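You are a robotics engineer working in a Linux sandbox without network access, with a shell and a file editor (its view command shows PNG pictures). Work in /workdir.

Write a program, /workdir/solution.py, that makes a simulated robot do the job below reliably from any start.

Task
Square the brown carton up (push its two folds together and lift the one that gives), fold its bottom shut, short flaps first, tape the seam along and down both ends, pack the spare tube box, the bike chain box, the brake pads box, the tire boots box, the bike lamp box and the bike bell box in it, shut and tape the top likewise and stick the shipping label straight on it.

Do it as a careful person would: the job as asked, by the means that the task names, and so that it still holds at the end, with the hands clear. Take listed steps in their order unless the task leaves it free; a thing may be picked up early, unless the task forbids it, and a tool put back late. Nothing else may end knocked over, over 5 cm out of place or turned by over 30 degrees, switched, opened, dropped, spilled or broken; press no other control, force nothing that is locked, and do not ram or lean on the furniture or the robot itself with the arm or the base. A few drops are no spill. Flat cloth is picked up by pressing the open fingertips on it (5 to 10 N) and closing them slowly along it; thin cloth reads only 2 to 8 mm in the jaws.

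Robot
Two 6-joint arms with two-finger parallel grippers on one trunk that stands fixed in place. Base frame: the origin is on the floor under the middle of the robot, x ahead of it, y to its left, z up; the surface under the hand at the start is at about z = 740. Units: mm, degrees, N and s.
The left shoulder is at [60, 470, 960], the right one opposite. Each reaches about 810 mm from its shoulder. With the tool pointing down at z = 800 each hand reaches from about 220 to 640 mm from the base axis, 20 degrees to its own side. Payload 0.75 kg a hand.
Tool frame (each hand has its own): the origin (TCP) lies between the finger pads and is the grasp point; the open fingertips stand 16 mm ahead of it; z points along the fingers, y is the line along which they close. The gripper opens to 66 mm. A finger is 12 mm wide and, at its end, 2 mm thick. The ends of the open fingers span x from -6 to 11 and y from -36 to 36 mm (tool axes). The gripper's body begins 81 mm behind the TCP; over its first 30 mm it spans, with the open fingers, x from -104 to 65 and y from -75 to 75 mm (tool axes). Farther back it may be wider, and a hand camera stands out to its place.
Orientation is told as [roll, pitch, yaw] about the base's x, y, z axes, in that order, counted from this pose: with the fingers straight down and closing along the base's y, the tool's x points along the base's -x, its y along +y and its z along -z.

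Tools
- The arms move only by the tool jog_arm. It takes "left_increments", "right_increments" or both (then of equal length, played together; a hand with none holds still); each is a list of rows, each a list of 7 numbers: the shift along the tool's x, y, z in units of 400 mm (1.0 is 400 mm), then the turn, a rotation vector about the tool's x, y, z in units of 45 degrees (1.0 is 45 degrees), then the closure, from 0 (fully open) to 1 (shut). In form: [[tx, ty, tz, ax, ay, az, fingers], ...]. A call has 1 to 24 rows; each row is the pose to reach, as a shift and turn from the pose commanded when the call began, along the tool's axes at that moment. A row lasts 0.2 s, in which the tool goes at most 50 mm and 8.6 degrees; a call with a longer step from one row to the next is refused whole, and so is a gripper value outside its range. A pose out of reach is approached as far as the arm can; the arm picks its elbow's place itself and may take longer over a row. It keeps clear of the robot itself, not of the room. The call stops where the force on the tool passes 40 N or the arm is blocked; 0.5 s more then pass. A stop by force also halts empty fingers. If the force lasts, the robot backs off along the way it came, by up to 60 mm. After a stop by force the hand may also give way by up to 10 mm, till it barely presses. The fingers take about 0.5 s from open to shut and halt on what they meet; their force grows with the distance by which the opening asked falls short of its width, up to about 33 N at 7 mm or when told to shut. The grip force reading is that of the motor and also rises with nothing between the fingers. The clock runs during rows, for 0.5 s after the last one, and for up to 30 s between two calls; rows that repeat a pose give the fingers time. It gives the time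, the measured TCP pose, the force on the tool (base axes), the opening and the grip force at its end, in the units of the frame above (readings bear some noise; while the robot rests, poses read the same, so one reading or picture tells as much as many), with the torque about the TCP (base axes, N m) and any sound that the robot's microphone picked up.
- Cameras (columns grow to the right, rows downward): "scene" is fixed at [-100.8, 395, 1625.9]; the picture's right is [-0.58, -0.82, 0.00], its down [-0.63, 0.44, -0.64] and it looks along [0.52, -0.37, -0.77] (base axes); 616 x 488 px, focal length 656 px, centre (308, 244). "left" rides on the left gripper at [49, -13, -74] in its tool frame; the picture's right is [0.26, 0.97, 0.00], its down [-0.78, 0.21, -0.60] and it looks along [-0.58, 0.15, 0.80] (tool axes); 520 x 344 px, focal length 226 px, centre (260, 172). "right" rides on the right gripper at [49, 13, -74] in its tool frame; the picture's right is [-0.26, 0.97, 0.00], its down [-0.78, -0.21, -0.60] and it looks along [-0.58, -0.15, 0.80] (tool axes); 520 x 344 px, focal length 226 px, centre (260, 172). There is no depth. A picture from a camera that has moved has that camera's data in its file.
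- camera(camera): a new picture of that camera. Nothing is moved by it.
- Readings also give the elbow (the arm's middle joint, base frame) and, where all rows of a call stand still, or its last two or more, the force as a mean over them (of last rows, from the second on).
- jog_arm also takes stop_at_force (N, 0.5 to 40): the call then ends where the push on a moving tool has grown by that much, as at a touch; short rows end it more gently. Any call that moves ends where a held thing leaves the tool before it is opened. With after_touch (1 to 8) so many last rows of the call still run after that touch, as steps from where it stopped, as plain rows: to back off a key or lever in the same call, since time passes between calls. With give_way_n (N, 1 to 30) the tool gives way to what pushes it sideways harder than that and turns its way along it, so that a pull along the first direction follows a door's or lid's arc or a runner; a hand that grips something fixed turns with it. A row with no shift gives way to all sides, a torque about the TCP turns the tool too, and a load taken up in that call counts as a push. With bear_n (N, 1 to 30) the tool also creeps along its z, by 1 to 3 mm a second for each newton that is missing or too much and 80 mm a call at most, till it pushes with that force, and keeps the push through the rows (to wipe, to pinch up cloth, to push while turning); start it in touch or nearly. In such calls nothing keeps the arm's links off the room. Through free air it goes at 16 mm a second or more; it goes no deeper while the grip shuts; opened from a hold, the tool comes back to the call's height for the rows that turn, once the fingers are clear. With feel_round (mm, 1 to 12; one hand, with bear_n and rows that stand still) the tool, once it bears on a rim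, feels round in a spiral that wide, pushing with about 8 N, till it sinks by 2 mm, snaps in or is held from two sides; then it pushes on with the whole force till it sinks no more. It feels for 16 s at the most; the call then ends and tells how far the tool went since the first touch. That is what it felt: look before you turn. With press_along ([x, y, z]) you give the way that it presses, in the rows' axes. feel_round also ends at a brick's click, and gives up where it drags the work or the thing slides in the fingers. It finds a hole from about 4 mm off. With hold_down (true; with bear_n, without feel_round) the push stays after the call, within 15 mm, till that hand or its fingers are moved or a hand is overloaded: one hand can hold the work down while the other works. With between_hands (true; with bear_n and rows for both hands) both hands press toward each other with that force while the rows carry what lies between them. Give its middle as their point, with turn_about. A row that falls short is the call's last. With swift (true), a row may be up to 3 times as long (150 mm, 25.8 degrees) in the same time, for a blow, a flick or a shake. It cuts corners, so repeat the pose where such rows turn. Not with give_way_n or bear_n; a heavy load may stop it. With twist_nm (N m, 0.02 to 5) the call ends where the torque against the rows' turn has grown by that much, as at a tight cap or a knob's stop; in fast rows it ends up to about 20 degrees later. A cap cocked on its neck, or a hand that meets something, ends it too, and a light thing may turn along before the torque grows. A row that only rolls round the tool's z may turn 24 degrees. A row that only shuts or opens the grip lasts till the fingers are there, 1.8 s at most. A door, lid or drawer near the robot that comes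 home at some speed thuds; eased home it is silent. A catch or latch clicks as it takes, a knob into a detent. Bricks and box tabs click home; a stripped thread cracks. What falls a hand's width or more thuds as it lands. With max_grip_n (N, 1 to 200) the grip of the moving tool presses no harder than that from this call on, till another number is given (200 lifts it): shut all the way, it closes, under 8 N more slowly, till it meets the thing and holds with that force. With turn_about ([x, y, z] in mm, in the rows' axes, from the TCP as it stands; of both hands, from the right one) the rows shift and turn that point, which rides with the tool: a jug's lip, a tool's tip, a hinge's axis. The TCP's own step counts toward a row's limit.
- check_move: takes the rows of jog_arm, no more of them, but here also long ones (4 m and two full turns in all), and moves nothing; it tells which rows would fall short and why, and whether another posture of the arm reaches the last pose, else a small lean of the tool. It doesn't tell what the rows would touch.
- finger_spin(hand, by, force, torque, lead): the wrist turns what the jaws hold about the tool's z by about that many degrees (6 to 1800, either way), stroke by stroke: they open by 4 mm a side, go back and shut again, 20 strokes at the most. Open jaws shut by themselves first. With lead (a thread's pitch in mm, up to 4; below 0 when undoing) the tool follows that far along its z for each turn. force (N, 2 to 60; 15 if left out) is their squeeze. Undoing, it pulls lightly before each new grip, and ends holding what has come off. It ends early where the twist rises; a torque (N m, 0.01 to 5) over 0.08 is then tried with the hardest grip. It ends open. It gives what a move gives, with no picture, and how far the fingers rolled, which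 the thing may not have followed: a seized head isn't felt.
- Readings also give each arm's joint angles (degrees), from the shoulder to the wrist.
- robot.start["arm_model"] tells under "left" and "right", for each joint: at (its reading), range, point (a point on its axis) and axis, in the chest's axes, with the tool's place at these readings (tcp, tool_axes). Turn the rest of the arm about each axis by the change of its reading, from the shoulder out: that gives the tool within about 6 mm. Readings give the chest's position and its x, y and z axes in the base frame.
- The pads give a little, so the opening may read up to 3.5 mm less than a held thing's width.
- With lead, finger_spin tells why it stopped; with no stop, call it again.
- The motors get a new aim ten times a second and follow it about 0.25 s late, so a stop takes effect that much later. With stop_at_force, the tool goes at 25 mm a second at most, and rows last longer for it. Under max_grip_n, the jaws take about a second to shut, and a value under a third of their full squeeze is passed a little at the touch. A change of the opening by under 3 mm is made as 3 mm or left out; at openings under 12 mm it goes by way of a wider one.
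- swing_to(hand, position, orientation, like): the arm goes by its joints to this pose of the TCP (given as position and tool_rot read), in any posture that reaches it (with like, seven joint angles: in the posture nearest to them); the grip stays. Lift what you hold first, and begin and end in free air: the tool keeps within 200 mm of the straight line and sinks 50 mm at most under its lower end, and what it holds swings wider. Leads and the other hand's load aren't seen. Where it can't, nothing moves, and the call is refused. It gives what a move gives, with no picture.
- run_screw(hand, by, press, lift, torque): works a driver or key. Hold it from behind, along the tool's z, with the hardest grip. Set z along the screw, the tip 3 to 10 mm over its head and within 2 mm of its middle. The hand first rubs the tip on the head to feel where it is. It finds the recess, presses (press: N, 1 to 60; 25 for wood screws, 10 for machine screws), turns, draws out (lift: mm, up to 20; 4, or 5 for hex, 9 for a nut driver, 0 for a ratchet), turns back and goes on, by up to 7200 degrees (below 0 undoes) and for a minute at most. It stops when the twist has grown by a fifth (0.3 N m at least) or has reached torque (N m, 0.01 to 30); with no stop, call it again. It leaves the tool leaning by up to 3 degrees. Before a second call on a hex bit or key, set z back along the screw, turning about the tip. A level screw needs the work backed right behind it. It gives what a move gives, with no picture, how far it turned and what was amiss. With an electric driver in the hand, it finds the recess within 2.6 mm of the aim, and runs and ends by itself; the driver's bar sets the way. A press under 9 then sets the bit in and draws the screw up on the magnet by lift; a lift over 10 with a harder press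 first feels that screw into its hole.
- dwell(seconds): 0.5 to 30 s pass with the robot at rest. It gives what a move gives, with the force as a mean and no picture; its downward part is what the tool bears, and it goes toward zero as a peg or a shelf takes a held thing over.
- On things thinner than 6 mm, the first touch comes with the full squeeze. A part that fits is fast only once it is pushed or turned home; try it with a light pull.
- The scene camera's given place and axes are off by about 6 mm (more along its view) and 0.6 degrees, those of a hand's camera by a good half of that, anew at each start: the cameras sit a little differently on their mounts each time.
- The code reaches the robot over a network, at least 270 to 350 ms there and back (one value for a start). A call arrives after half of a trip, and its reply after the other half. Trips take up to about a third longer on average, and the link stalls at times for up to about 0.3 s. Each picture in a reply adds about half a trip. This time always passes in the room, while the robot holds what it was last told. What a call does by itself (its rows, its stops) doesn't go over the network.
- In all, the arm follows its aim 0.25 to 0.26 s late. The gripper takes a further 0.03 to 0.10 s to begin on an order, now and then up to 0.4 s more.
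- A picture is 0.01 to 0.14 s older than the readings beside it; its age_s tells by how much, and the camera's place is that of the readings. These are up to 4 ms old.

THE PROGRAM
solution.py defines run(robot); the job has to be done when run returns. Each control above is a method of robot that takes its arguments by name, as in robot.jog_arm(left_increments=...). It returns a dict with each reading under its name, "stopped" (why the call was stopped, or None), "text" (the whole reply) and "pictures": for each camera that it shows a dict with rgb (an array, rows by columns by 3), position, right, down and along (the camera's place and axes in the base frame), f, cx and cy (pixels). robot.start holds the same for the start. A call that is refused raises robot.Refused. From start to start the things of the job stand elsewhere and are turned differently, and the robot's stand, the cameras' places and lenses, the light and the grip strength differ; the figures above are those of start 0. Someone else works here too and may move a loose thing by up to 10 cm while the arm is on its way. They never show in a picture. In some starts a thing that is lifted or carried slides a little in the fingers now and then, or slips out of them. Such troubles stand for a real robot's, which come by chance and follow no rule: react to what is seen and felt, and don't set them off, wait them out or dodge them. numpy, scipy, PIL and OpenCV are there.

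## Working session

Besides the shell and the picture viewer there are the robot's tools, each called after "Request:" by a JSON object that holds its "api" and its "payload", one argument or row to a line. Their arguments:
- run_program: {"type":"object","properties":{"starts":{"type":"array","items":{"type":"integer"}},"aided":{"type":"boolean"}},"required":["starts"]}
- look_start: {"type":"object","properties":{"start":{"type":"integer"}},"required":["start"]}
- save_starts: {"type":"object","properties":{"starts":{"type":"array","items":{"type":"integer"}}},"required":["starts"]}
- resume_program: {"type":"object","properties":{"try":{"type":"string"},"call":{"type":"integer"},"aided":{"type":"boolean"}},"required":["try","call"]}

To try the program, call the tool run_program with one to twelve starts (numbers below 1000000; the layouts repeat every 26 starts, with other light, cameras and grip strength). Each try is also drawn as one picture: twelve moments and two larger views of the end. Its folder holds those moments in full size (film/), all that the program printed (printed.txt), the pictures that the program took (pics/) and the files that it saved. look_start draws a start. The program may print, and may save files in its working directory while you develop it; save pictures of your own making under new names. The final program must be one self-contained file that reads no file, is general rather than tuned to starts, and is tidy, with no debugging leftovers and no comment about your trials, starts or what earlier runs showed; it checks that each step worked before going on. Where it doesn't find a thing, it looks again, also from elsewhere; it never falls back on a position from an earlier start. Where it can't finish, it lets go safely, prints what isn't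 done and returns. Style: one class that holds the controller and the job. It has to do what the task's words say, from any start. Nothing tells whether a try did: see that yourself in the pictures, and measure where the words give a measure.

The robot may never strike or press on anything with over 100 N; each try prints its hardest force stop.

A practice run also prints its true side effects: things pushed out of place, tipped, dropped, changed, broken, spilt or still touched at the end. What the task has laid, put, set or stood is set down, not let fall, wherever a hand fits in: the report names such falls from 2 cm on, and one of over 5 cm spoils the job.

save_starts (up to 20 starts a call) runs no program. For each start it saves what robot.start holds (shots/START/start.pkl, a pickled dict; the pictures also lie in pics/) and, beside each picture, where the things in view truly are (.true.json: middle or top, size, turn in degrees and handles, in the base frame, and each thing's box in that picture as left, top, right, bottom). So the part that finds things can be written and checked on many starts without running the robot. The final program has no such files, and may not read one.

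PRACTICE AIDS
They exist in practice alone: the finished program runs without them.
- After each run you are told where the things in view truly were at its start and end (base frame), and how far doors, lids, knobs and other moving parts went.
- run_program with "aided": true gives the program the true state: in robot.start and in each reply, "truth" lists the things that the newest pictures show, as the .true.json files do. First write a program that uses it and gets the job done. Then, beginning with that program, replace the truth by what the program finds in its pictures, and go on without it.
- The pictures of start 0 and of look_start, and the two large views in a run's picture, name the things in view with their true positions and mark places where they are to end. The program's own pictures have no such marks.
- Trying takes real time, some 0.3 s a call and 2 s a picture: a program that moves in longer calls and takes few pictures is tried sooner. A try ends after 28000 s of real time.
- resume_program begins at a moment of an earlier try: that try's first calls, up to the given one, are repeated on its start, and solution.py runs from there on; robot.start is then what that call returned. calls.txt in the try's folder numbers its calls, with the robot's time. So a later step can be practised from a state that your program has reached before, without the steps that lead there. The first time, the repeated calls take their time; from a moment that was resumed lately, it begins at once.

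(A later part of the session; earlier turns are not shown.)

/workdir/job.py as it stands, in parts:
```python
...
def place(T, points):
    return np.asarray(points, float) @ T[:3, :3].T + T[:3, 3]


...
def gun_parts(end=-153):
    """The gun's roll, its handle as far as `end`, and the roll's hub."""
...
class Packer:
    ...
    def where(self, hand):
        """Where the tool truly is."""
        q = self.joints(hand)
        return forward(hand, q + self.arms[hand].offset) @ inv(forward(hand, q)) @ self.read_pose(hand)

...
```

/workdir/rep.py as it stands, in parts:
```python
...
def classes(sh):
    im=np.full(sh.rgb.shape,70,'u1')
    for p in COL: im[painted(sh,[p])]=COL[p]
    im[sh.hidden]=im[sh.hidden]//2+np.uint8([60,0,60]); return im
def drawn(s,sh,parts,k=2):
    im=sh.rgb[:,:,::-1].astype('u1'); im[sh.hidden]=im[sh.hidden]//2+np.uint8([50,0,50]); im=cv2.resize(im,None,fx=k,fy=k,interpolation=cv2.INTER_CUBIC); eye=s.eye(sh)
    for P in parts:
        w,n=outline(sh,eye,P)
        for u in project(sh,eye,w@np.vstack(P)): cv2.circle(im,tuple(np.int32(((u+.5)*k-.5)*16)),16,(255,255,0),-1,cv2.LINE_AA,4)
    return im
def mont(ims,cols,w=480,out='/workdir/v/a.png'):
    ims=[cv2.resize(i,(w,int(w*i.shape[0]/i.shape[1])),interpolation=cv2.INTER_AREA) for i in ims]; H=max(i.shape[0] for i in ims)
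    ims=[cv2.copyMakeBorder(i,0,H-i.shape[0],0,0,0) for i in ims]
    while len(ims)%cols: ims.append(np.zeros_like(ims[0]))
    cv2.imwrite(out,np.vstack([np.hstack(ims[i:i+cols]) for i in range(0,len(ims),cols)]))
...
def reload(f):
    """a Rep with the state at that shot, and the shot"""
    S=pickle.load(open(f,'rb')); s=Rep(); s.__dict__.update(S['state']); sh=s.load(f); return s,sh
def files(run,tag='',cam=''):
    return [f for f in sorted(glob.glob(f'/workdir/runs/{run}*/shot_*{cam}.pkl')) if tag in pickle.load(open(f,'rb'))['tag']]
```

```bash
cd /workdir && sed -n 345,700p src/p3_job.py; cat sum.sh rep.py
```

```text
        self.go(grip={'left': 1}, hold=7, max_grip_n=12)
        held = inv(self.where('left')) @ self.boxes[name]
        try:
            check()
            arm.cargo, arm.load = place(held, shell(*np.outer(BOXES[name], [-0.5, 0.5]), 20)), (0.12, held[:3, 3])
            del self.things[name]
            self.go({'left': shift(take.path[1], 90 * Z)}, 12)
            check()
            self.travel('left', put.q)
            self.confirm_carton('right')
            self.debug('carried')
            check()
            set_down(put)
        except RuntimeError:
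            if self.gap('left') > 10 and not alike(self.aim('left'), take.path[1], 100, 10):
                self.travel('left', take.q)
            set_down(take)
            self.set_box(name, self.boxes[name])
            raise
        self.go({'left': put.path[0]}, 20)

    def ease_of_box(self, name, start, goal, over):
        """The score of moving a box from start to goal."""
        was, self.boxes[name] = self.boxes[name], start
        try:
            return self.plan_box(name, goal, over)[0]
        except RuntimeError:
            return -20
        finally:
            self.boxes[name] = was

    def bring_nearer(self, name):
        """Sets a box down where a grip that suits its place in the carton can take it."""
        blocks, shape = self.world(name, 'table', 'drop'), shell(*np.outer(BOXES[name], [-0.5, 0.5]), 20)
        spots = [pose([x, y, TABLE + BOXES[name][2] / 2], rz(yaw)) for x in self.station + np.arange(-30, 150, 30)
                 for y in range(170, 500, 30) for yaw in (0, -30)]
        for spot in sorted(spots, key=lambda T: abs(T[0, 3] - 450) / 20 - min(distance(place(T, shape), blocks), 45))[:25]:
            if self.ease_of_box(name, spot, *self.berth(name)) > 4 and self.ease_of_box(name, self.boxes[name], spot, 90) > -15:
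                self.move_box(name, spot, 90)
                self.set_box(name, spot)
                return

    def berth(self, name):
        """Where a box is let go in the carton, and from how far above it comes; at the ends the hand has to lean."""
        (x, y, floor), (_, width, height) = STOWAGE[name], BOXES[name]
        tilt = 25 * np.sign(y)
        c, s = cos_sin(abs(tilt))
        return self.inside() @ pose([x, y, floor + 1.5 + height / 2 * c + width / 2 * s], rx(tilt)), 85 - floor

    def stow(self, name):
        if self.ease_of_box(name, self.boxes[name], *self.berth(name)) < 2:
            self.bring_nearer(name)
        self.move_box(name, *self.berth(name))
        self.packed[name] = pose(STOWAGE[name] + BOXES[name][2] / 2 * Z)
        self.set_carton(self.carton, self.short, self.long)
        self.check_box(name)

    def open_up(self):
        def planner():
            plans = self.plan_splay()
            splayed = [flap_block(self.carton, out, SPLAYED * abs(out[0])) for out in (X, -X, Y, -Y)] + self.things['walls']
            for name, box in self.boxes.items():
                ways = {end: [moved(box, [0, 0, end]) @ box_grip(name, 8, 0)] for end in (0, 180)}
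                plans[name, 'put'] = self.plan('left', {0: [self.berth(name)[0] @ box_grip(name, 8, 0)]}, [])
                if distance(box[None, :3, 3], splayed) < 150 and box[0, 3] < 540:
                    plans[name, 'take'] = self.plan('left', ways, splayed, 66)
            return plans

        self.slide_for(planner, (0, 25, -25, 50), (-50, -45, -55))
        self.splay()

    # -------------------------------------------------------------------------------------------------- taping

    def plan_gun(self):
        """The right arm's postures high over, just over and on the handle of the gun as it lies."""
        blocks, best = self.world('gun', 'table', 'drop'), SimpleNamespace(score=-2, postures=None)
        for skew in sorted(range(-15, 16, 3), key=abs):
            for q in inverse('right', self.gun @ gun_grip(40, GRIP_X, GRIP_Z, skew)):
                if best.score < 16 - abs(skew) / 3:
                    postures = [nudged('right', q, by * Z - back * self.gun[:3, 0]) for by, back in ((170, 10), (60, 15))] + [q]
                    room = min(distance(place(forward('right', p), hand_shape('right', 56, 0)), blocks) for p in postures)
                    score = min(1.5 * room, 16) - abs(skew) / 3
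                    if score > best.score and room > 2 and spare_range(np.array(postures) - self.arms['right'].offset) > 5:
                        best = SimpleNamespace(score=score, postures=postures)
        if best.postures is None:
            raise RuntimeError('the tape gun is out of reach')
        return best

    def take_gun(self):
        """Grips the gun's handle close to the roll, so that its end comes to rest under the hand, and lifts it."""
        self.set_grip(0, 'right')
        for _ in range(4):
            was = self.gun
            self.travel('right', self.plan_gun().postures[0])
            self.find('tape gun', self.see_gun, 'right', [self.shoot('right'), self.shoot('scene')])
            if alike(was, self.gun, 8, 4):
                break
        high, over, on = self.plan_gun().postures
        self.set_grip(0.15, 'right')
        self.travel('right', high)
        self.bend('right', over, 20)
        self.bend('right', on, 6)
        self.go(grip={'right': 1}, hold=5)
        self.hold_gun(HELD)
        del self.things['gun']
        self.bend('right', over, 6)
        self.bend('right', high, 14)
        self.look_at_gun()

    def put_gun_back(self):
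        high, over, on = self.plan_gun().postures
        if self.gap('right') > 10:
            self.travel('right', high)
            self.bend('right', over, 14)
            self.bend('right', on, 5)
        self.hold_gun(None)
        self.go(grip={'right': 0.15}, hold=5)
        if self.aim('right')[2, 3] < TABLE + 60:
            self.bend('right', over, 10)
            self.bend('right', high, 20)
        self.things['gun'] = gun_blocks(self.gun)

    def hold_gun(self, held):
        """Notes the gun's pose in the right hand's frame."""
        arm, self.held = self.arms['right'], held
        if held is None:
            arm.load, arm.contact, arm.cargo = None, TIP, None
            return
        arm.load, arm.contact = (0.3, place(held, [10, 0, 0])), place(held, ROLLER)
        arm.cargo = np.vstack([place(T, shell(*np.c_[-half, half], 20)) for T, half in gun_blocks(held)])

    def seam(self):
        """The frame on the shut carton whose y runs along the seam to the left."""
        return shift(moved(self.carton, [0, 0, 180 * (self.carton[1, 1] < 0)]), 1.5 * Z)

    def on_seam(self, y, z, nod):
        """The right hand with the gun's roller at that place along and over the seam."""
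        top = self.seam()
        return gun_pose(place(top, [0, y, z]), top[:3, 1], nod) @ inv(HELD if self.held is None else self.held)

    def plan_tape(self):
        """The gun's course, and how the left hand holds the long flaps down ahead of it and beside it."""
        top, blocks = self.seam(), self.world(*CARTON)
        ahead = {(tilt, y): [tip_at(place(top, [0, y + back, z]), fork(-top[:3, 1], tilt))
                             for back, z in ((60, 70), (0, 80), (0, 3))] for tilt, y in ((25, 90), (35, 90), (45, 90), (48, 98))}
        beside = {(y, yaw, flip): [touching(place(top, [52, y, 0]), Z, chisel(rz(yaw) @ -top[:3, 0], 47, flip), off)
                                   for off in (50, 0)] for y in (-30, 0, 30) for yaw in range(0, 61, 15) for flip in (1, -1)}
        plans = {'gun': self.plan('right', {0: [self.on_seam(*mark) for mark in COURSE]}, self.world(*CARTON, 'gun'), least=-4)}
        for name, ways, gap, marks in (('ahead', ahead, 66, COURSE[:1]), ('beside', beside, 0, COURSE[5:8])):
            hands = dense([self.on_seam(*mark) for mark in marks])[::2]
            other = [b for T, q in zip(hands, trace('right', hands, plans['gun'].q))
                     for b in arm_blocks('right', q) + gun_blocks(T @ HELD)]
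            plans[name] = self.plan('left', ways, blocks + other, gap)
        return plans

    def press_top(self, plan, closure):
        """The left hand bears on the long flaps."""
        self.set_grip(closure, 'left')
        self.travel('left', plan.q)
        self.go({'left': plan.path[1:]}, 8)
        self.go(push={'left': -14 * Z}, rows=3)

    def tape(self):
        """Lays one strip up the far end, along the seam and down the near end, and cuts it there."""
        top, plans = self.seam(), self.plan_tape()
        along = top[:3, 1]

        def roll(marks, forward, down, speed=5):
            self.go({'right': [self.on_seam(*mark) for mark in marks]}, speed, 3, push={'right': forward * along - down * Z})

        self.park('left')
        self.travel('right', plans['gun'].q)
        self.confirm_carton('left')
        self.press_top(plans['ahead'], 0)
        self.set_carton(self.carton, self.short, 90)
        self.sounds.clear()
        for force in (10, 11, 13):
            roll(COURSE[1:2], 0, 0, 15)
            self.look_at_gun()
            roll(COURSE[2:3], 0, 0, 3)
            roll(COURSE[2:3], force, 0)
            if self.heard('rip'):
                break
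        else:
            raise RuntimeError('the tape does not stick')
        roll([(-END, 2, FAR - 4)], force, -2)
        self.debug('far up')
        roll([(-END, 14, FAR - 10)], 4, -2, 3)
        roll([(-END + 6, 20, 20), (-110, 18, 15)], 0, 0, 3)
        self.look_at_gun()
        roll([(-110, 12, 10)], 1, 10, 2)
        self.debug('over')
        roll([(-30, 12, -8)], 2, 10)
        self.debug('mid')
        held = self.aim('left')
        self.go({'left': shift(held, 15 * Z)}, 5, push={'left': np.zeros(3)})
        self.go({'left': [shift(held, 50 * along + 25 * Z), shift(held, 100 * along + 60 * Z)]}, 15)
        self.press_top(plans['beside'], 1)
        self.debug('hold')
        roll([(20, 12, -20)], 2, 11)
        roll([(60, 12, -30)], 2, 11)
        roll([(100, 12, -40)], 1, 12)
        self.debug('edge')
        roll([(HALF_L - 4, 12, -42)], 0, 12, 3)
        roll([(HALF_L - 2, 13, -48)], 0, 0, 1)
        roll([(HALF_L + 4, 15, NEAR)], 0, 0, 3)
        roll([(END + 4, 8, NEAR)], 0, 0, 3)
        roll([(END + 2, -4, NEAR)], 0, 0, 3)
        roll([(END, -5, NEAR)], -9, 0, 1)
        self.debug('round')
        roll([(END, -20, NEAR)], -9, 1)
        _, y, z = place(inv(top) @ self.where('right') @ self.held, ROLLER)
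        last = -20 - (TAB + z - 1.15 * (END - y))
        roll([(END, last, NEAR)], -9, 1, 3)
        self.debug('down')
        for nod in (-50, -45, -40, -35, -30, -25):
            roll([(END + max(0, nod + 38) * 0.4, last + 5, nod)], -5, 0)
        roll(COURSE[9:], 0, 0, 10)
        self.go({'left': plans['beside'].path[0]}, 10, push={'left': np.zeros(3)})
        if self.heard('rip') < 15:
            raise RuntimeError('too little tape has run off the roll')

    # ------------------------------------------------------------------------------------------------ the label

    def plan_peel(self):
        label = self.label
        ahead, ways = label[:3, 0], {}
        for dip, side, flip in itertools.product((25, 35, 40), range(-60, 61, 10), (1, -1)):
            R = rot(dip * label[:3, 1]) @ rz(side) @ chisel(ahead, 90, flip)
            grip = tip_at(place(label, [-LABEL[0] / 2 + 12, 0, 0]), R)
            ways[dip, side, flip] = [shift(grip, up * Z - back * ahead)
                                     for back, up in ((16, 45), (16, 0), (0, 0), (0, 12), (0, 30), (10, 55), (20, 90), (20, 140))]
        for dip, side, least in ((35, 0, 8), (35, 20, 8), (35, 40, 6), (40, 60, 4), (40, 60, 0)):
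            with contextlib.suppress(RuntimeError):
                some = {key: way for key, way in ways.items() if key[0] <= dip and abs(key[1]) <= side}
                return self.plan('right', some, self.world('feeder', 'label'), 24, least=least)
        raise RuntimeError('the label is out of reach')

    def take_label(self):
        """Pinches the label's free end and peels it off its feeder. Gives how the hand is turned on it."""
        for _ in range(4):
            was = self.label
            shot = self.face('right', was[:3, 3], [[x, y, -1] for x in (0, 0.5, 1) for y in (-0.5, 0)], 260)
            self.find('label', self.see_label, 'right', [shot])
            if alike(was, self.label, 8, 4):
                break
        plan = self.plan_peel()
        self.set_grip(0.62, 'right')
        self.travel('right', plan.q)
        self.go({'right': plan.path[1:3]}, 5, hold=1)
        self.go({'right': plan.path[3]}, 6, grip={'right': 0.85})
        self.go(grip={'right': 1}, hold=4)
        self.go({'right': plan.path[4:]}, 4)
        del self.things['label']
        return plan.key[1:]

    def plan_stick(self, side, flip):
        """The right hand's arc that lays the label down from its far end, and the left hand's way of pressing it."""
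        spot = self.seam() @ pose([LABEL_X, 0, 0])
        along, blocks = spot[:3, 1], self.world(*CARTON)
        R = rot(-30 * spot[:3, 0]) @ rz(side) @ chisel(along, 90, flip)
        arc = [tip_at(place(spot, [0, LABEL[0] / 2, 0] + 101 * rx(-angle) @ -Y), R) for angle in (40, 30, 20, 12, 5)]
        ways = {(yaw, flip): [touching(place(spot, [0, y, 0]), Z, chisel(rz(yaw) @ -along, 47, flip), off)
                              for y, off in ((44, 50), (44, 0), (-44, 0))]
                for yaw in (-30, -15, 0, 15, 30) for flip in (1, -1)}
        return {'left': self.plan('left', ways, blocks), 'right': self.plan('right', {0: [shift(arc[0], 45 * Z), *arc]}, blocks)}

    def stick_label(self, side, flip):
        """Lays the label down along the seam, lets go and presses it on all over."""
        plans, spot = self.plan_stick(side, flip), self.seam() @ pose([LABEL_X, 0, 0])
        along, arc = spot[:3, 1], plans['right'].path[1:]
        self.travel('right', plans['right'].q)
        self.debug('over')
        self.go({'right': arc[0]}, 5)
        self.debug('touch')
        self.go({'right': arc[1:]}, 3)
        self.debug('laid')
        dabs = [(0, 44), (0, 22), (0, 0), (0, -22), (0, -44), (26, -44), (-26, -44), (-26, 0), (26, 0), (26, 44), (-26, 44)]
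        plan = plans['left']
        self.go(grip={'left': 1})
        self.travel('left', plan.q)
        for i, (x, y) in enumerate(dabs):
            on = touching(place(spot, [x, y, 0]), Z, plan.path[0][:3, :3])
            self.go({'left': shift(on, 14 * Z)}, 12)
            self.go({'left': on}, 4)
            self.go(push={'left': -9 * Z}, rows=3, hold=2)
            if i == 0:
                self.go(grip={'right': 0.85}, hold=4)
                self.debug('open')
                self.go({'right': [shift(arc[-1], -30 * along), shift(arc[-1], -70 * along + 30 * Z)]}, 4)
                self.debug('away')
                self.park('right')
            self.go({'left': shift(on, 14 * Z)}, 5, push={'left': np.zeros(3)})
        self.go({'left': shift(on, 60 * Z)}, 12)

    # ----------------------------------------------------------------------------------------------------- the job

    def seal(self):
        self.slide_for(lambda: {**self.plan_tape(), 'take': self.plan_gun()}, (-120, -135, -105, -150), (45, 40, 50, 35))
        self.take_gun()
        self.tape()
        self.park('left')
        self.put_gun_back()
        self.find_carton()
        if min(self.flaps[2:]) < 78:
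            raise RuntimeError('the tape does not hold the flaps down')

    def put_label_on(self):
        self.slide_for(functools.partial(self.plan_stick, *self.plan_peel().key[1:]), (-40, -80, 0), (0, 20, -20, 40))
        self.stick_label(*self.take_label())
        self.park()

    def retreat(self):
        """Stops pushing, puts the gun back, and draws both hands clear."""
        self.go(push={hand: np.zeros(3) for hand in HANDS}, rows=3)
        self.park('left')
        if self.held is not None:
            self.put_gun_back()
        self.park()

    def attempt(self, step, tries=4):
        """Does a step; if it goes wrong, draws back, looks at the carton and begins it again."""
        for _ in range(tries - 1):
            try:
                return step()
            except RuntimeError as trouble:
                self.trouble(trouble)
                self.retreat()
                self.find_carton()
        return step()

    def steps_of_job(self):
        yield 'survey', self.survey
        yield 'room', self.make_room
        yield 'square', self.square_up
        yield 'tip', lambda: (self.carry(lambda: self.plan_tip(-36, WALL / 2), 10), self.find_carton())
        yield 'short1', lambda: self.fold(Y)
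        yield 'long1', lambda: self.fold(X)
        yield 'tape1', self.seal
        yield 'over', self.turn_over
        yield 'open', self.open_up
        for name in STOWAGE:
            yield name.split()[1], functools.partial(self.stow, name)
        yield 'short2', lambda: (self.find_carton(), self.fold(Y))
        yield 'long2', lambda: self.fold(X)
        yield 'tape2', self.seal
        yield 'label', self.put_label_on
#!/bin/bash
# usage: sum.sh NNN : one-glance summary of each try of that run
for R in $(ls -dv runs/$1_*); do echo "$(basename $R): $(grep SAVED $R/log.txt | tail -1)"; grep -E 'TROUBLE|FAILED' $R/log.txt | cut -c1-${W:-230} | sed 's/^/    /'; done
# offline replay of pickled shots
import glob,time,sys
from devjob import *
class Rep(Packer):
    def __init__(s,st=21):
        class R: Refused=KeyError; start=pickle.load(open('/workdir/shots/%d/start.pkl'%(st%26),'rb'))
        Packer.__init__(s,R); s.truth={}
    def call(s,name,**k): return {'pictures':{k['camera']:s.pic}}
    fits=[]
    def note_fit(s,a,share,x): s.fits.append((a,round(float(share),2)))
    def load(s,f):
        S=pickle.load(open(f,'rb')); s.pic=S['pic']; s.reading=S['r']
        for t in S['truth'] or []: s.truth[t['name']]=t
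        sh=s.shoot(S['cam']); sh.tag=S['tag']; sh.file=f; sh.truth={t['name']:t for t in S['truth'] or []}; return sh
COL={'table':(0,90,0),'card':(60,110,160),'orange':(0,140,255),'red':(0,0,255),'yellow':(0,255,255),'green':(0,255,0),'blue':(255,0,0),'purple':(255,0,160),'white':(255,255,255)}
def classes(sh):
    im=np.full(sh.rgb.shape,70,'u1')
    for p in COL: im[painted(sh,[p])]=COL[p]
    im[sh.hidden]=im[sh.hidden]//2+np.uint8([60,0,60]); return im
def drawn(s,sh,parts,k=2):
    im=sh.rgb[:,:,::-1].astype('u1'); im[sh.hidden]=im[sh.hidden]//2+np.uint8([50,0,50]); im=cv2.resize(im,None,fx=k,fy=k,interpolation=cv2.INTER_CUBIC); eye=s.eye(sh)
    for P in parts:
        w,n=outline(sh,eye,P)
        for u in project(sh,eye,w@np.vstack(P)): cv2.circle(im,tuple(np.int32(((u+.5)*k-.5)*16)),16,(255,255,0),-1,cv2.LINE_AA,4)
    return im
def mont(ims,cols,w=480,out='/workdir/v/a.png'):
    ims=[cv2.resize(i,(w,int(w*i.shape[0]/i.shape[1])),interpolation=cv2.INTER_AREA) for i in ims]; H=max(i.shape[0] for i in ims)
    ims=[cv2.copyMakeBorder(i,0,H-i.shape[0],0,0,0) for i in ims]
    while len(ims)%cols: ims.append(np.zeros_like(ims[0]))
    cv2.imwrite(out,np.vstack([np.hstack(ims[i:i+cols]) for i in range(0,len(ims),cols)]))
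def survey(st,run='071'):
    s=Rep(st); C=pickle.load(open(f'/workdir/runs/{run}_start{st}/cal.pkl','rb')); s.mounts=C['mounts']; s.casts=C['casts']; s.flat=C['flat']
    for h in HANDS: s.arms[h].offset=C['off'][h]
    shots=[s.load(f) for f in sorted(glob.glob(f'/workdir/runs/{run}_start{st}/shot_*.pkl'))]
    return s,[h for h in shots if h.tag!='park' or h.camera=='scene']

def reload(f):
    """a Rep with the state at that shot, and the shot"""
    S=pickle.load(open(f,'rb')); s=Rep(); s.__dict__.update(S['state']); sh=s.load(f); return s,sh
def files(run,tag='',cam=''):
    return [f for f in sorted(glob.glob(f'/workdir/runs/{run}*/shot_*{cam}.pkl')) if tag in pickle.load(open(f,'rb'))['tag']]
```

```bash
cd /workdir && ./sum.sh 073; ls runs/073_start1 | grep -v shot_ ; sed -n '/== square/,/== short1/p' runs/073_start21/log.txt | cut -c1-190 | grep -v 'bend\|set_grip' | head -70
```

```text
073_start0: SAVED long1 call 245 t 694 real 615
    TROUBLE 269 the tape gun does not sit well in the fingers ['seal', 'tape', 'look_at_gun']
    TROUBLE 332 the tape gun does not sit well in the fingers ['seal', 'tape', 'look_at_gun']
    FAILED 401 RuntimeError('the tape gun does not sit well in the fingers') ['attempt:1771', 'seal:1742', 'tape:1620', 'look_at_gun:1009']
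073_start1: SAVED label call 1077 t 3012 real 3179
    TROUBLE 279 the right arm cannot follow its path ['seal', 'tape', 'roll', 'go']
    TROUBLE 885 the tape gun does not sit well in the fingers ['seal', 'tape', 'look_at_gun']
073_start2: SAVED label call 1043 t 2853 real 2753
073_start7: SAVED long1 call 341 t 982 real 829
    TROUBLE 410 the tape does not stick ['seal', 'tape']
    TROUBLE 500 the tape does not stick ['seal', 'tape']
    FAILED 593 RuntimeError('the tape does not stick') ['attempt:1771', 'seal:1742', 'tape:1626']
073_start8: SAVED long1 call 262 t 760 real 688
    TROUBLE 328 too little tape has run off the roll ['seal', 'tape']
    TROUBLE 393 the tape gun does not sit well in the fingers ['seal', 'tape', 'look_at_gun']
    FAILED 469 RuntimeError('too little tape has run off the roll') ['attempt:1771', 'seal:1742', 'tape:1662']
073_start21: SAVED long1 call 386 t 1062 real 814
    TROUBLE 153 a move was cut short (stopped in row 2 (right hand): the force on the tool passed its limit at 40 N (the readings are from after the stop); the comman ['<lambda>', 'carry', 'go', 'follow']
    TROUBLE 423 the tape does not stick ['seal', 'tape']
    TROUBLE 473 the carton has been moved ['seal', 'tape', 'confirm_carton']
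    FAILED 514 RuntimeError('the carton has been moved') ['attempt:1771', 'seal:1742', 'tape:1614', 'confirm_carton:1051']
bell.pkl
boots.pkl
calls.txt
chain.pkl
film
film.png
label.pkl
lamp.pkl
log.txt
long1.pkl
long2.pkl
open.pkl
over.pkl
pads.pkl
pics
printed.txt
room.pkl
short1.pkl
short2.pkl
solution.py
square.pkl
survey.pkl
tape1.pkl
tape2.pkl
tip.pkl
tube.pkl
== square
   fit carton_stays<approach stays 0.75 [  0.1   0.3 104. ]
  plans square_up {'left': (0, 20), 'right': (0, 20)}
#103 square_up l[408 146 760]e[-1 -1 0]F[1 -1 3] r[386 -263 768]e[-2 -1 -1]F[0 -1 3]
#104 square_up l[407 147 741]e[-2 0 1]F[-7 6 8] r[383 -263 748]e[-4 -1 -2]F[-3 -1 4]
#105 square_up l[411 143 741]e[2 4 1]F[-7 8 9] r[388 -254 749]e[0 0 0]F[-5 -3 4]
#106 square_up l[411 139 740]e[2 0 1]F[-5 12 5] r[388 -251 749]e[1 3 0]F[-4 -9 3]
#107 square_up l[410 139 740]e[1 0 1]F[-4 12 5] r[390 -251 759]e[2 2 1]F[5 -6 -9]
#108 square_up l[411 138 741]e[2 -1 1]F[-1 15 4] r[389 -252 750]e[1 2 1]F[-4 -15 5]
#109 square_up l[411 138 741]e[2 -2 1]F[0 15 3] r[388 -252 758]e[0 2 0]F[2 -13 -7]
#110 square_up l[411 138 741]e[2 -2 1]F[1 19 4] r[390 -252 751]e[2 2 2]F[-1 -19 5]
#111 square_up l[411 138 741]e[2 -2 1]F[2 17 2] r[390 -252 759]e[2 2 1]F[4 -15 -7]
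#112 square_up l[411 137 741]e[2 -2 1]F[0 18 3] r[388 -247 785]e[0 2 3]F[-3 -17 -5]
#113 move l[410 137 741]e[1 -2 1]F[-4 11 2] r[388 -239 810]e[-1 1 -1]F[0 -8 -6]
#114 move l[410 137 741]e[2 -2 1]F[-4 8 1] r[391 -207 857]e[0 1 0]F[0 -5 -4]
#115 move l[410 126 740]e[2 2 1]F[-6 8 3] r[390 -188 883]e[-1 2 0]F[3 -1 -4]
#116 move l[406 98 741]e[0 -1 1]F[-6 7 4] r[390 -174 899]e[-2 2 1]F[8 4 -1]
#117 move l[404 67 742]e[-1 -2 2]F[-6 7 4] r[389 -176 906]e[-2 2 3]F[3 1 1]
#118 move l[405 61 741]e[0 1 1]F[-7 9 4] r[391 -169 904]e[-2 0 1]F[-6 -4 6]
#119 move l[402 56 770]e[-2 -1 -3]F[8 -6 -8] r[391 -181 904]e[-1 2 1]F[6 3 -1]
#120 move l[401 57 809]e[-3 -2 -3]F[5 -3 -7] r[391 -184 903]e[-1 2 1]F[0 -1 7]
#121 move l[402 48 836]e[-2 -1 -2]F[1 1 -8] r[392 -177 903]e[0 1 1]F[-6 -4 3]
#122 move l[401 35 861]e[-2 -1 -3]F[0 1 -6] r[393 -169 904]e[1 1 1]F[-6 -4 5]
#123 move l[400 22 880]e[-2 0 -3]F[1 0 -8] r[393 -157 904]e[0 2 1]F[-6 -4 5]
#124 move l[405 14 893]e[3 7 -8]F[2 5 -8] r[400 -152 903]e[6 -5 2]F[-7 -10 6]
   fit square_up span -2.71 [-2.5  0.2 -2.6 -3.1  1.1 -1.4 -2.6 -1.2 -1.2 -1.7 11.5]
#126 move l[404 45 849]e[0 1 0]F[0 -1 3] r[396 -144 903]e[2 1 1]F[-6 -3 4]
#127 move l[403 65 792]e[-2 0 0]F[1 -1 2] r[396 -144 903]e[2 1 1]F[-2 -1 2]
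#128 move l[406 70 756]e[1 1 0]F[-6 5 4] r[395 -145 904]e[2 3 1]F[7 5 -2]
#129 move l[406 70 741]e[1 1 1]F[-6 5 4] r[393 -163 904]e[0 1 0]F[8 4 -4]
#130 move l[406 70 741]e[1 0 1]F[-6 4 5] r[391 -205 900]e[0 1 1]F[9 3 -5]
#131 square_up l[406 100 840]e[0 0 0]F[8 -5 -5] r[388 -231 939]e[-1 0 0]F[0 1 -6]
   fit locate<see_carton 0 0.60 [-1.9 -0.6 -0.1]
   fit see_carton<find carton 0.81 [-0.5 -6.3  0.1 -4.6 -0.4  0.1  2.1 -0.3]
  carton [346.  -51.7 823. ] from expected [-2.5 -6.9] 0.0
  true kbf=0 ktf=0 kw=95 ftf=0 lbf=0 ltf=0 lw=84 rbf=0 rtf=0 rw=84 off [ 0.4 -2.   0.2  0.2] 3.1 | seen skew -4.6 [-0.4  0.1  2.1 -0.3]
SAVED square call 140 t 384 real 319
== tip
   fit carton_stays<approach stays 0.59 [ 0.9 -4.3 97. ]
  plans carry {'left': ((-60, 1), 10), 'right': ((60, 1), 14)}
#149 carry l[403 65 822]e[0 1 -1]F[-4 6 4] r[390 -175 822]e[0 -1 -1]F[-4 -4 3]
#150 carry l[402 64 822]e[-1 -1 -1]F[2 13 2] r[392 -175 822]e[1 -1 -1]F[-4 -13 3]
#151 carry l[383 54 912]e[-22 -23 5]F[-9 5 0] r[379 -144 909]e[-13 18 3]F[-8 -3 0]
#152 carry l[385 50 912]e[-20 -33 41]F[-5 2 27] r[388 -134 909]e[-6 20 38]F[-15 -14 35]
#153 carry l[385 49 913]e[0 0 0]F[6 -4 1] r[388 -135 909]e[0 0 0]F[-2 -1 0]
TROUBLE 153 a move was cut short (stopped in row 2 (right hand): the force on the tool passed its limit at 40 N (the readings are from after the stop); the comman ['<lambda>', 'carry', 'go',
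  see 154 trouble kbf=0 ktf=0 kw=101 lbf=0 ltf=0 lw=78 rbf=0 rtf=0 rw=78 off [-8.7 23.8  0.1 -1.5] 5.7
#155 retreat l[385 48 913]e[1 0 0]F[1 -1 -4] r[389 -134 909]e[0 0 0]F[-1 0 -1]
   fit locate<see_carton 0 0.48 [-9.6 16.7  0.5]
   fit see_carton<find carton 0.75 [ 0.3 12.6 -0.4 -9.6 -0.8  0.2  2.8  1. ]
  carton [336.5 -22.6 823. ] from expected [-9.5 29.1] 0.1
  true kbf=0 ktf=0 kw=101 fbf=0 lbf=0 ltf=0 lw=78 rbf=0 rtf=0 rw=78 off [ 0.9 -3.8 -0.6 -1.3] 6.4 | seen skew -9.6 [-1.   0.   3.7  1.9]
   fit carton_stays<approach stays 0.48 [  0.  -10.7  95. ]
   fit locate<see_carton 0 0.51 [ 0.5 13.6 -0. ]
   fit see_carton<find carton 0.78 [ -0.6 -13.6   0.1  -9.5  -0.4   0.4   1.5  -0.7]
  carton [336.4 -22.7 823. ] from expected [-0.1 -0. ] 0.0
  true kbf=0 ktf=0 kw=101 fbf=0 lbf=0 lw=78 rbf=0 rtf=0 rw=78 off [ 1.1 -4.  -0.9 -1.4] 6.7 | seen skew -9.5 [-0.9 -0.1  4.3  2.1]
  plans carry {'left': ((-60, 1), 12), 'right': ((60, 1), 10)}
#194 carry l[396 94 833]e[3 0 10]F[-4 5 3] r[380 -146 821]e[-1 -1 -2]F[-4 -5 4]
#195 carry l[395 89 834]e[2 -5 11]F[0 10 4] r[379 -145 820]e[-2 0 -3]F[-5 -14 3]
#196 carry l[383 66 922]e[-18 -22 16]F[-10 5 1] r[375 -133 909]e[-14 18 3]F[-9 -4 1]
#197 carry l[387 49 911]e[-19 -35 40]F[-3 -1 19] r[381 -137 874]e[-13 18 4]F[-8 -3 2]
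#198 carry l[390 51 912]e[-16 -32 41]F[-2 -11 23] r[395 -155 871]e[1 0 0]F[-6 -2 2]
#199 carry l[407 99 920]e[0 -14 49]F[2 -4 23] r[393 -186 870]e[0 -1 -1]F[11 4 -7]
   fit locate<see_carton 0 0.06 [-7.6 14.7  3. ]
   fit locate<see_carton 1 0.11 [13.5 10.8 -7.6]
   fit locate<see_carton 2 0.12 [ 4.  14.9 -5.5]
   fit locate<see_carton 3 0.19 [ -0.9 -15.5  -1.6]
   fit see_carton<find carton 0.16 [-15.8   3.4  -1.4   1.6  -3.5  -1.5 -12.7  -5.7]
   fit locate<see_carton 0 0.06 [-9.1 13.8  3.8]
```

```bash
cd /workdir && sed -n '/== tape1/,$p' runs/073_start0/log.txt | cut -c1-170 | grep -v 'bend\|set_grip' | head -40; cat t19.py
```

```text
== tape1
  at 395,-106,50 = 16
   fit locate<see_gun 0 0.69 [0.4 0.5 0.1]
  true red tape gun off [-4.3  0.7] -0.3 z 769.0 tilt 0
#255 take_gun r[423 -402 754]e[-1 -1 -1]F[-5 -2 4]g21.8
   fit look_at_gun<take_gun held 0.58 [-1.3 -0.5  2.1 -0.1]
   fit carton_stays<confirm_carton stays 0.74 [ -0.9  -0.1 151. ]
#266 press_top l[328 -52 937]e[2 -3 11]F[0 -2 10]
#267 press_top l[329 -51 925]e[3 -2 -1]F[4 -6 20]
#268 roll roller[-2 -150 -24]g21.8 T0.40
   fit look_at_gun<tape held 0.22 [  0.2   3.7 -11.   -7.7]
TROUBLE 269 the tape gun does not sit well in the fingers ['seal', 'tape', 'look_at_gun']
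  see 270 trouble kbf=90 ktf=1 fbf=90 off [-1.5  1.4 -0.8  0.7] 0.4 gun [-0.6 -1.   2.6] 1.1
#271 retreat l[330 -51 926]e[3 -2 0]F[4 -9 8] roller[-2 -150 -23]g21.8 T0.43
#280 put_gun_back r[424 -400 755]e[-1 1 -1]F[-4 -1 2]g55.9
   fit locate<see_carton 0 0.55 [ 14.9  45.1 -17.2]
   fit see_carton<find carton 0.79 [  0.1   0.1  -0.   -0.1   0.    0.  -34.2 -34.1]
  carton [410.6 -61.3 921. ] from expected [14.9 45.2] -17.3
  true kbf=53 ktf=1 kw=90 fbf=53 ftf=0 lbf=99 ltf=0 lw=89 rbf=99 rw=89 off [-4.4 -5.3  3.4  0.8] 12.5 | seen skew -0.1 [100.  100.   55.8  55.9]
   fit carton_stays<approach stays 0.66 [ -0.1  -0.3 123. ]
  plans carry<slide_for {'left': ((60, 1), 19), 'right': ((60, -1), 20)}
#295 carry l[481 -15 879]e[0 0 -2]F[16 -10 -6] r[339 -108 880]e[-1 0 -1]F[-5 -4 3]
#296 carry l[480 -15 879]e[-1 0 -2]F[0 4 0] r[339 -107 880]e[-1 1 -1]F[-5 -4 3]
#297 carry l[458 -62 878]e[-2 -2 -3]F[15 -7 0] r[339 -181 880]e[-1 -1 -1]F[-8 -4 4]
#298 carry l[459 -61 878]e[-1 -1 -3]F[7 -6 -5] r[339 -180 880]e[-1 -1 -1]F[-6 -1 4]
#299 carry l[481 -38 883]e[0 1 2]F[-11 7 3] r[318 -200 882]e[-1 1 1]F[6 2 -7]
   fit locate<see_carton 0 0.69 [-1.4 -1.4  1. ]
   fit see_carton<find carton 0.75 [-0.2  0.5  0.  -1.6  0.   0.  -0.5  0.2]
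  carton [ 398.4 -120.9  921. ] from expected [-1.6 -0.9] 1.1
  true kbf=53 ktf=0 kw=92 fbf=53 ftf=0 lbf=99 lw=87 rbf=99 rw=87 off [-1.9  1.2 -1.3  0.7] 1.2 | seen skew -1.6 [100.  100.   55.3  56.1]
  at 398,-120,46 = 16
   fit locate<see_gun 0 0.68 [0.9 1.7 0.2]
  true red tape gun off [-4.3  0.1] -0.6 z 769.0 tilt 0
#318 take_gun r[423 -400 754]e[-2 0 -2]F[-4 -1 3]g21.8
   fit look_at_gun<take_gun held 0.59 [-0.3 -0.7  2.1  0.4]
   fit carton_stays<confirm_carton stays 0.68 [ -0.7   0.1 145. ]
#329 press_top l[337 -62 937]e[3 -3 12]F[0 -2 11]
#330 press_top l[337 -61 926]e[3 -2 0]F[2 -8 21]
#331 roll roller[-2 -152 -26]g21.8 T0.43
   fit look_at_gun<tape held 0.20 [ 1.1  3.  -9.3 -6.5]
from rep import *
ims=[]
def parts():
    roll,_=gun_parts()
    hub=np.array([[35.5,10,25]+HUB*rz(a)[:,0] for a in range(0,360,10)])
    roll=np.array([[35.5, 10, z] + 54.5 * rz(a)[:, 0] for a in range(0, 360, 10) for z in (-25, 25)])
    handle=np.array([[x,-16.5+y*w,z*h] for x in(-75,-24) for y in(1,-1) for z in(1,-1) for w,h in((11,12),(10,15),(7,16))])
    return roll,hub,handle
HUB=37
for f in files(sys.argv[1],'gun','right'):
    s,sh=reload(f)
    if s.held is None: continue
    W=s.where('right'); eye=s.eye(sh); g=sh.truth.get('red tape gun'); P=parts()
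    red=painted(sh,['red']); reg=[painted(sh,['orange','card','red','yellow']),red,red]
    def G(x): return W@HELD@pose([-42,0,-8])@pose(x[:3],ry(x[3]))@pose([42,0,8])
    scene=lambda x:[(eye,[place(G(x),p) for p in Q]) for Q in ([P[0],P[2]],[P[1]],[P[2]])]
    sh.hidden[:]=False
    x,h=fit([sh]*3,reg,scene,[8,1,8,10],(40,30,20,12,8,5,4))
    T=G(x); print(f[14:],x,'%.2f'%h.mean(),len(h),'truth',T[:3,:3].T@(place(s.frame,g['centre'])-T[:3,3]),'%.1f'%(g['tilt']-np.degrees(np.arccos(T[2,2]))))
    ims+=[drawn(s,sh,[v[1] for v in scene(x)]),classes(sh)]
mont(ims,2,700)
```

```bash
cd /workdir && grep -h "look_at_gun" runs/073_start*/log.txt | grep fit | cut -c1-100
```

```text
   fit look_at_gun<take_gun held 0.58 [-1.3 -0.5  2.1 -0.1]
   fit look_at_gun<tape held 0.22 [  0.2   3.7 -11.   -7.7]
   fit look_at_gun<take_gun held 0.59 [-0.3 -0.7  2.1  0.4]
   fit look_at_gun<tape held 0.20 [ 1.1  3.  -9.3 -6.5]
   fit look_at_gun<take_gun held 0.52 [-0.9 -0.7  0.4  0.9]
   fit look_at_gun<tape held 0.38 [-2.3 -0.  -4.4  7.5]
   fit look_at_gun<tape held 0.34 [-1.7  0.6 -3.4  9.2]
   fit look_at_gun<tape held 0.32 [-0.3  0.9 -5.7 15.8]
   fit look_at_gun<take_gun held 0.47 [ 0.6 -0.3  2.7  0.2]
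   fit look_at_gun<tape held 0.33 [ 0.5 -0.1 -8.8 -6.9]
   fit look_at_gun<take_gun held 0.46 [-0.8 -0.1  2.9 -0.3]
   fit look_at_gun<tape held 0.51 [-1.5 -0.4  2.8 -0.6]
   fit look_at_gun<tape held 0.47 [-0.4  0.6  4.1  1.8]
   fit look_at_gun<take_gun held 0.48 [-0.8 -0.2  2.9 -0.3]
   fit look_at_gun<tape held 0.23 [-0.5  2.1 -6.5 -4.4]
   fit look_at_gun<take_gun held 0.52 [ 0.  -0.3  3.   0.2]
   fit look_at_gun<tape held 0.53 [-1.   0.2  3.6 -0.2]
   fit look_at_gun<tape held 0.45 [-0.   0.1  4.2  2. ]
   fit look_at_gun<take_gun held 0.47 [-1.5  0.4  0.7  5.5]
   fit look_at_gun<tape held 0.55 [-2.2 -0.1  1.6  5.8]
   fit look_at_gun<tape held 0.49 [-0.8  0.6  1.8  4.8]
   fit look_at_gun<take_gun held 0.48 [-2.7 -0.   1.4  7.8]
   fit look_at_gun<tape held 0.56 [-2.8  0.9  1.3  7.8]
   fit look_at_gun<tape held 0.49 [0.2 1.  2.7 8.7]
   fit look_at_gun<take_gun held 0.55 [ 0.5 -0.6  2.8  0.4]
   fit look_at_gun<tape held 0.44 [ 0.8 -0.9  2.5  0.1]
   fit look_at_gun<tape held 0.29 [1.9 0.3 4.6 4.9]
   fit look_at_gun<tape held 0.28 [ 8.5  4.4 -8.1 12. ]
   fit look_at_gun<take_gun held 0.64 [-0.3 -0.2  2.   0.3]
   fit look_at_gun<take_gun held 0.66 [-0.8 -0.2  2.  -0. ]
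   fit look_at_gun<take_gun held 0.70 [-2.9 -0.5  1.  -0.6]
   fit look_at_gun<tape held 0.54 [-4.3  0.1 -0.5 -1.4]
   fit look_at_gun<tape held 0.46 [-3.5  1.7  3.6  1. ]
   fit look_at_gun<tape held 0.47 [-2.1  1.3  3.5  1. ]
   fit look_at_gun<take_gun held 0.71 [-2.2 -0.8  1.3 -0.3]
   fit look_at_gun<tape held 0.56 [-2.9  0.   0.7 -1. ]
   fit look_at_gun<tape held 0.47 [-3.1  1.5  2.6  0.9]
   fit look_at_gun<tape held 0.45 [-1.4  1.7  5.1  1.9]
   fit look_at_gun<take_gun held 0.70 [-3.  -0.8  2.9 -0.7]
   fit look_at_gun<tape held 0.54 [-2.5  0.1  3.2 -1.6]
   fit look_at_gun<tape held 0.45 [-2.1  1.3  4.7  1. ]
   fit look_at_gun<tape held 0.49 [-0.9  1.2  6.6  0.9]
   fit look_at_gun<take_gun held 0.50 [-4.2 -0.5 -0.9  8.6]
   fit look_at_gun<tape held 0.52 [-2.9 -0.5 -1.1  3.1]
   fit look_at_gun<tape held 0.34 [-1.9  0.5 -0.6  6.4]
   fit look_at_gun<take_gun held 0.64 [-2.8 -0.6 -0.5  1.2]
   fit look_at_gun<tape held 0.50 [-3.9 -0.2 -0.6  0.7]
   fit look_at_gun<tape held 0.27 [-2.6  1.2 -1.5  4. ]
   fit look_at_gun<take_gun held 0.44 [-5.7 -1.  -0.1 10.3]
   fit look_at_gun<tape held 0.46 [-4.8 -0.3  0.1  5.9]
   fit look_at_gun<tape held 0.39 [-1.7  0.2  0.9  8.7]
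```

```bash
cd /workdir && cat > t20.py <<'E'
from rep import *
ims=[]
for run,idx in (('073_start0',[1,5,7]),('073_start1',[1,6]),('073_start8',[5])):
  F=files(run,'look_at_gun','right')
  for i in idx:
    f=F[i]; s,sh=reload(f)
    W=s.where('right'); 
    ims+=[drawn(s,sh,[[place(W@HELD,p) for p in gun_parts(-75)[:2]]]),classes(sh)]
mont(ims,4,400)
E
python3 t20.py
```

```text
(no output)
```

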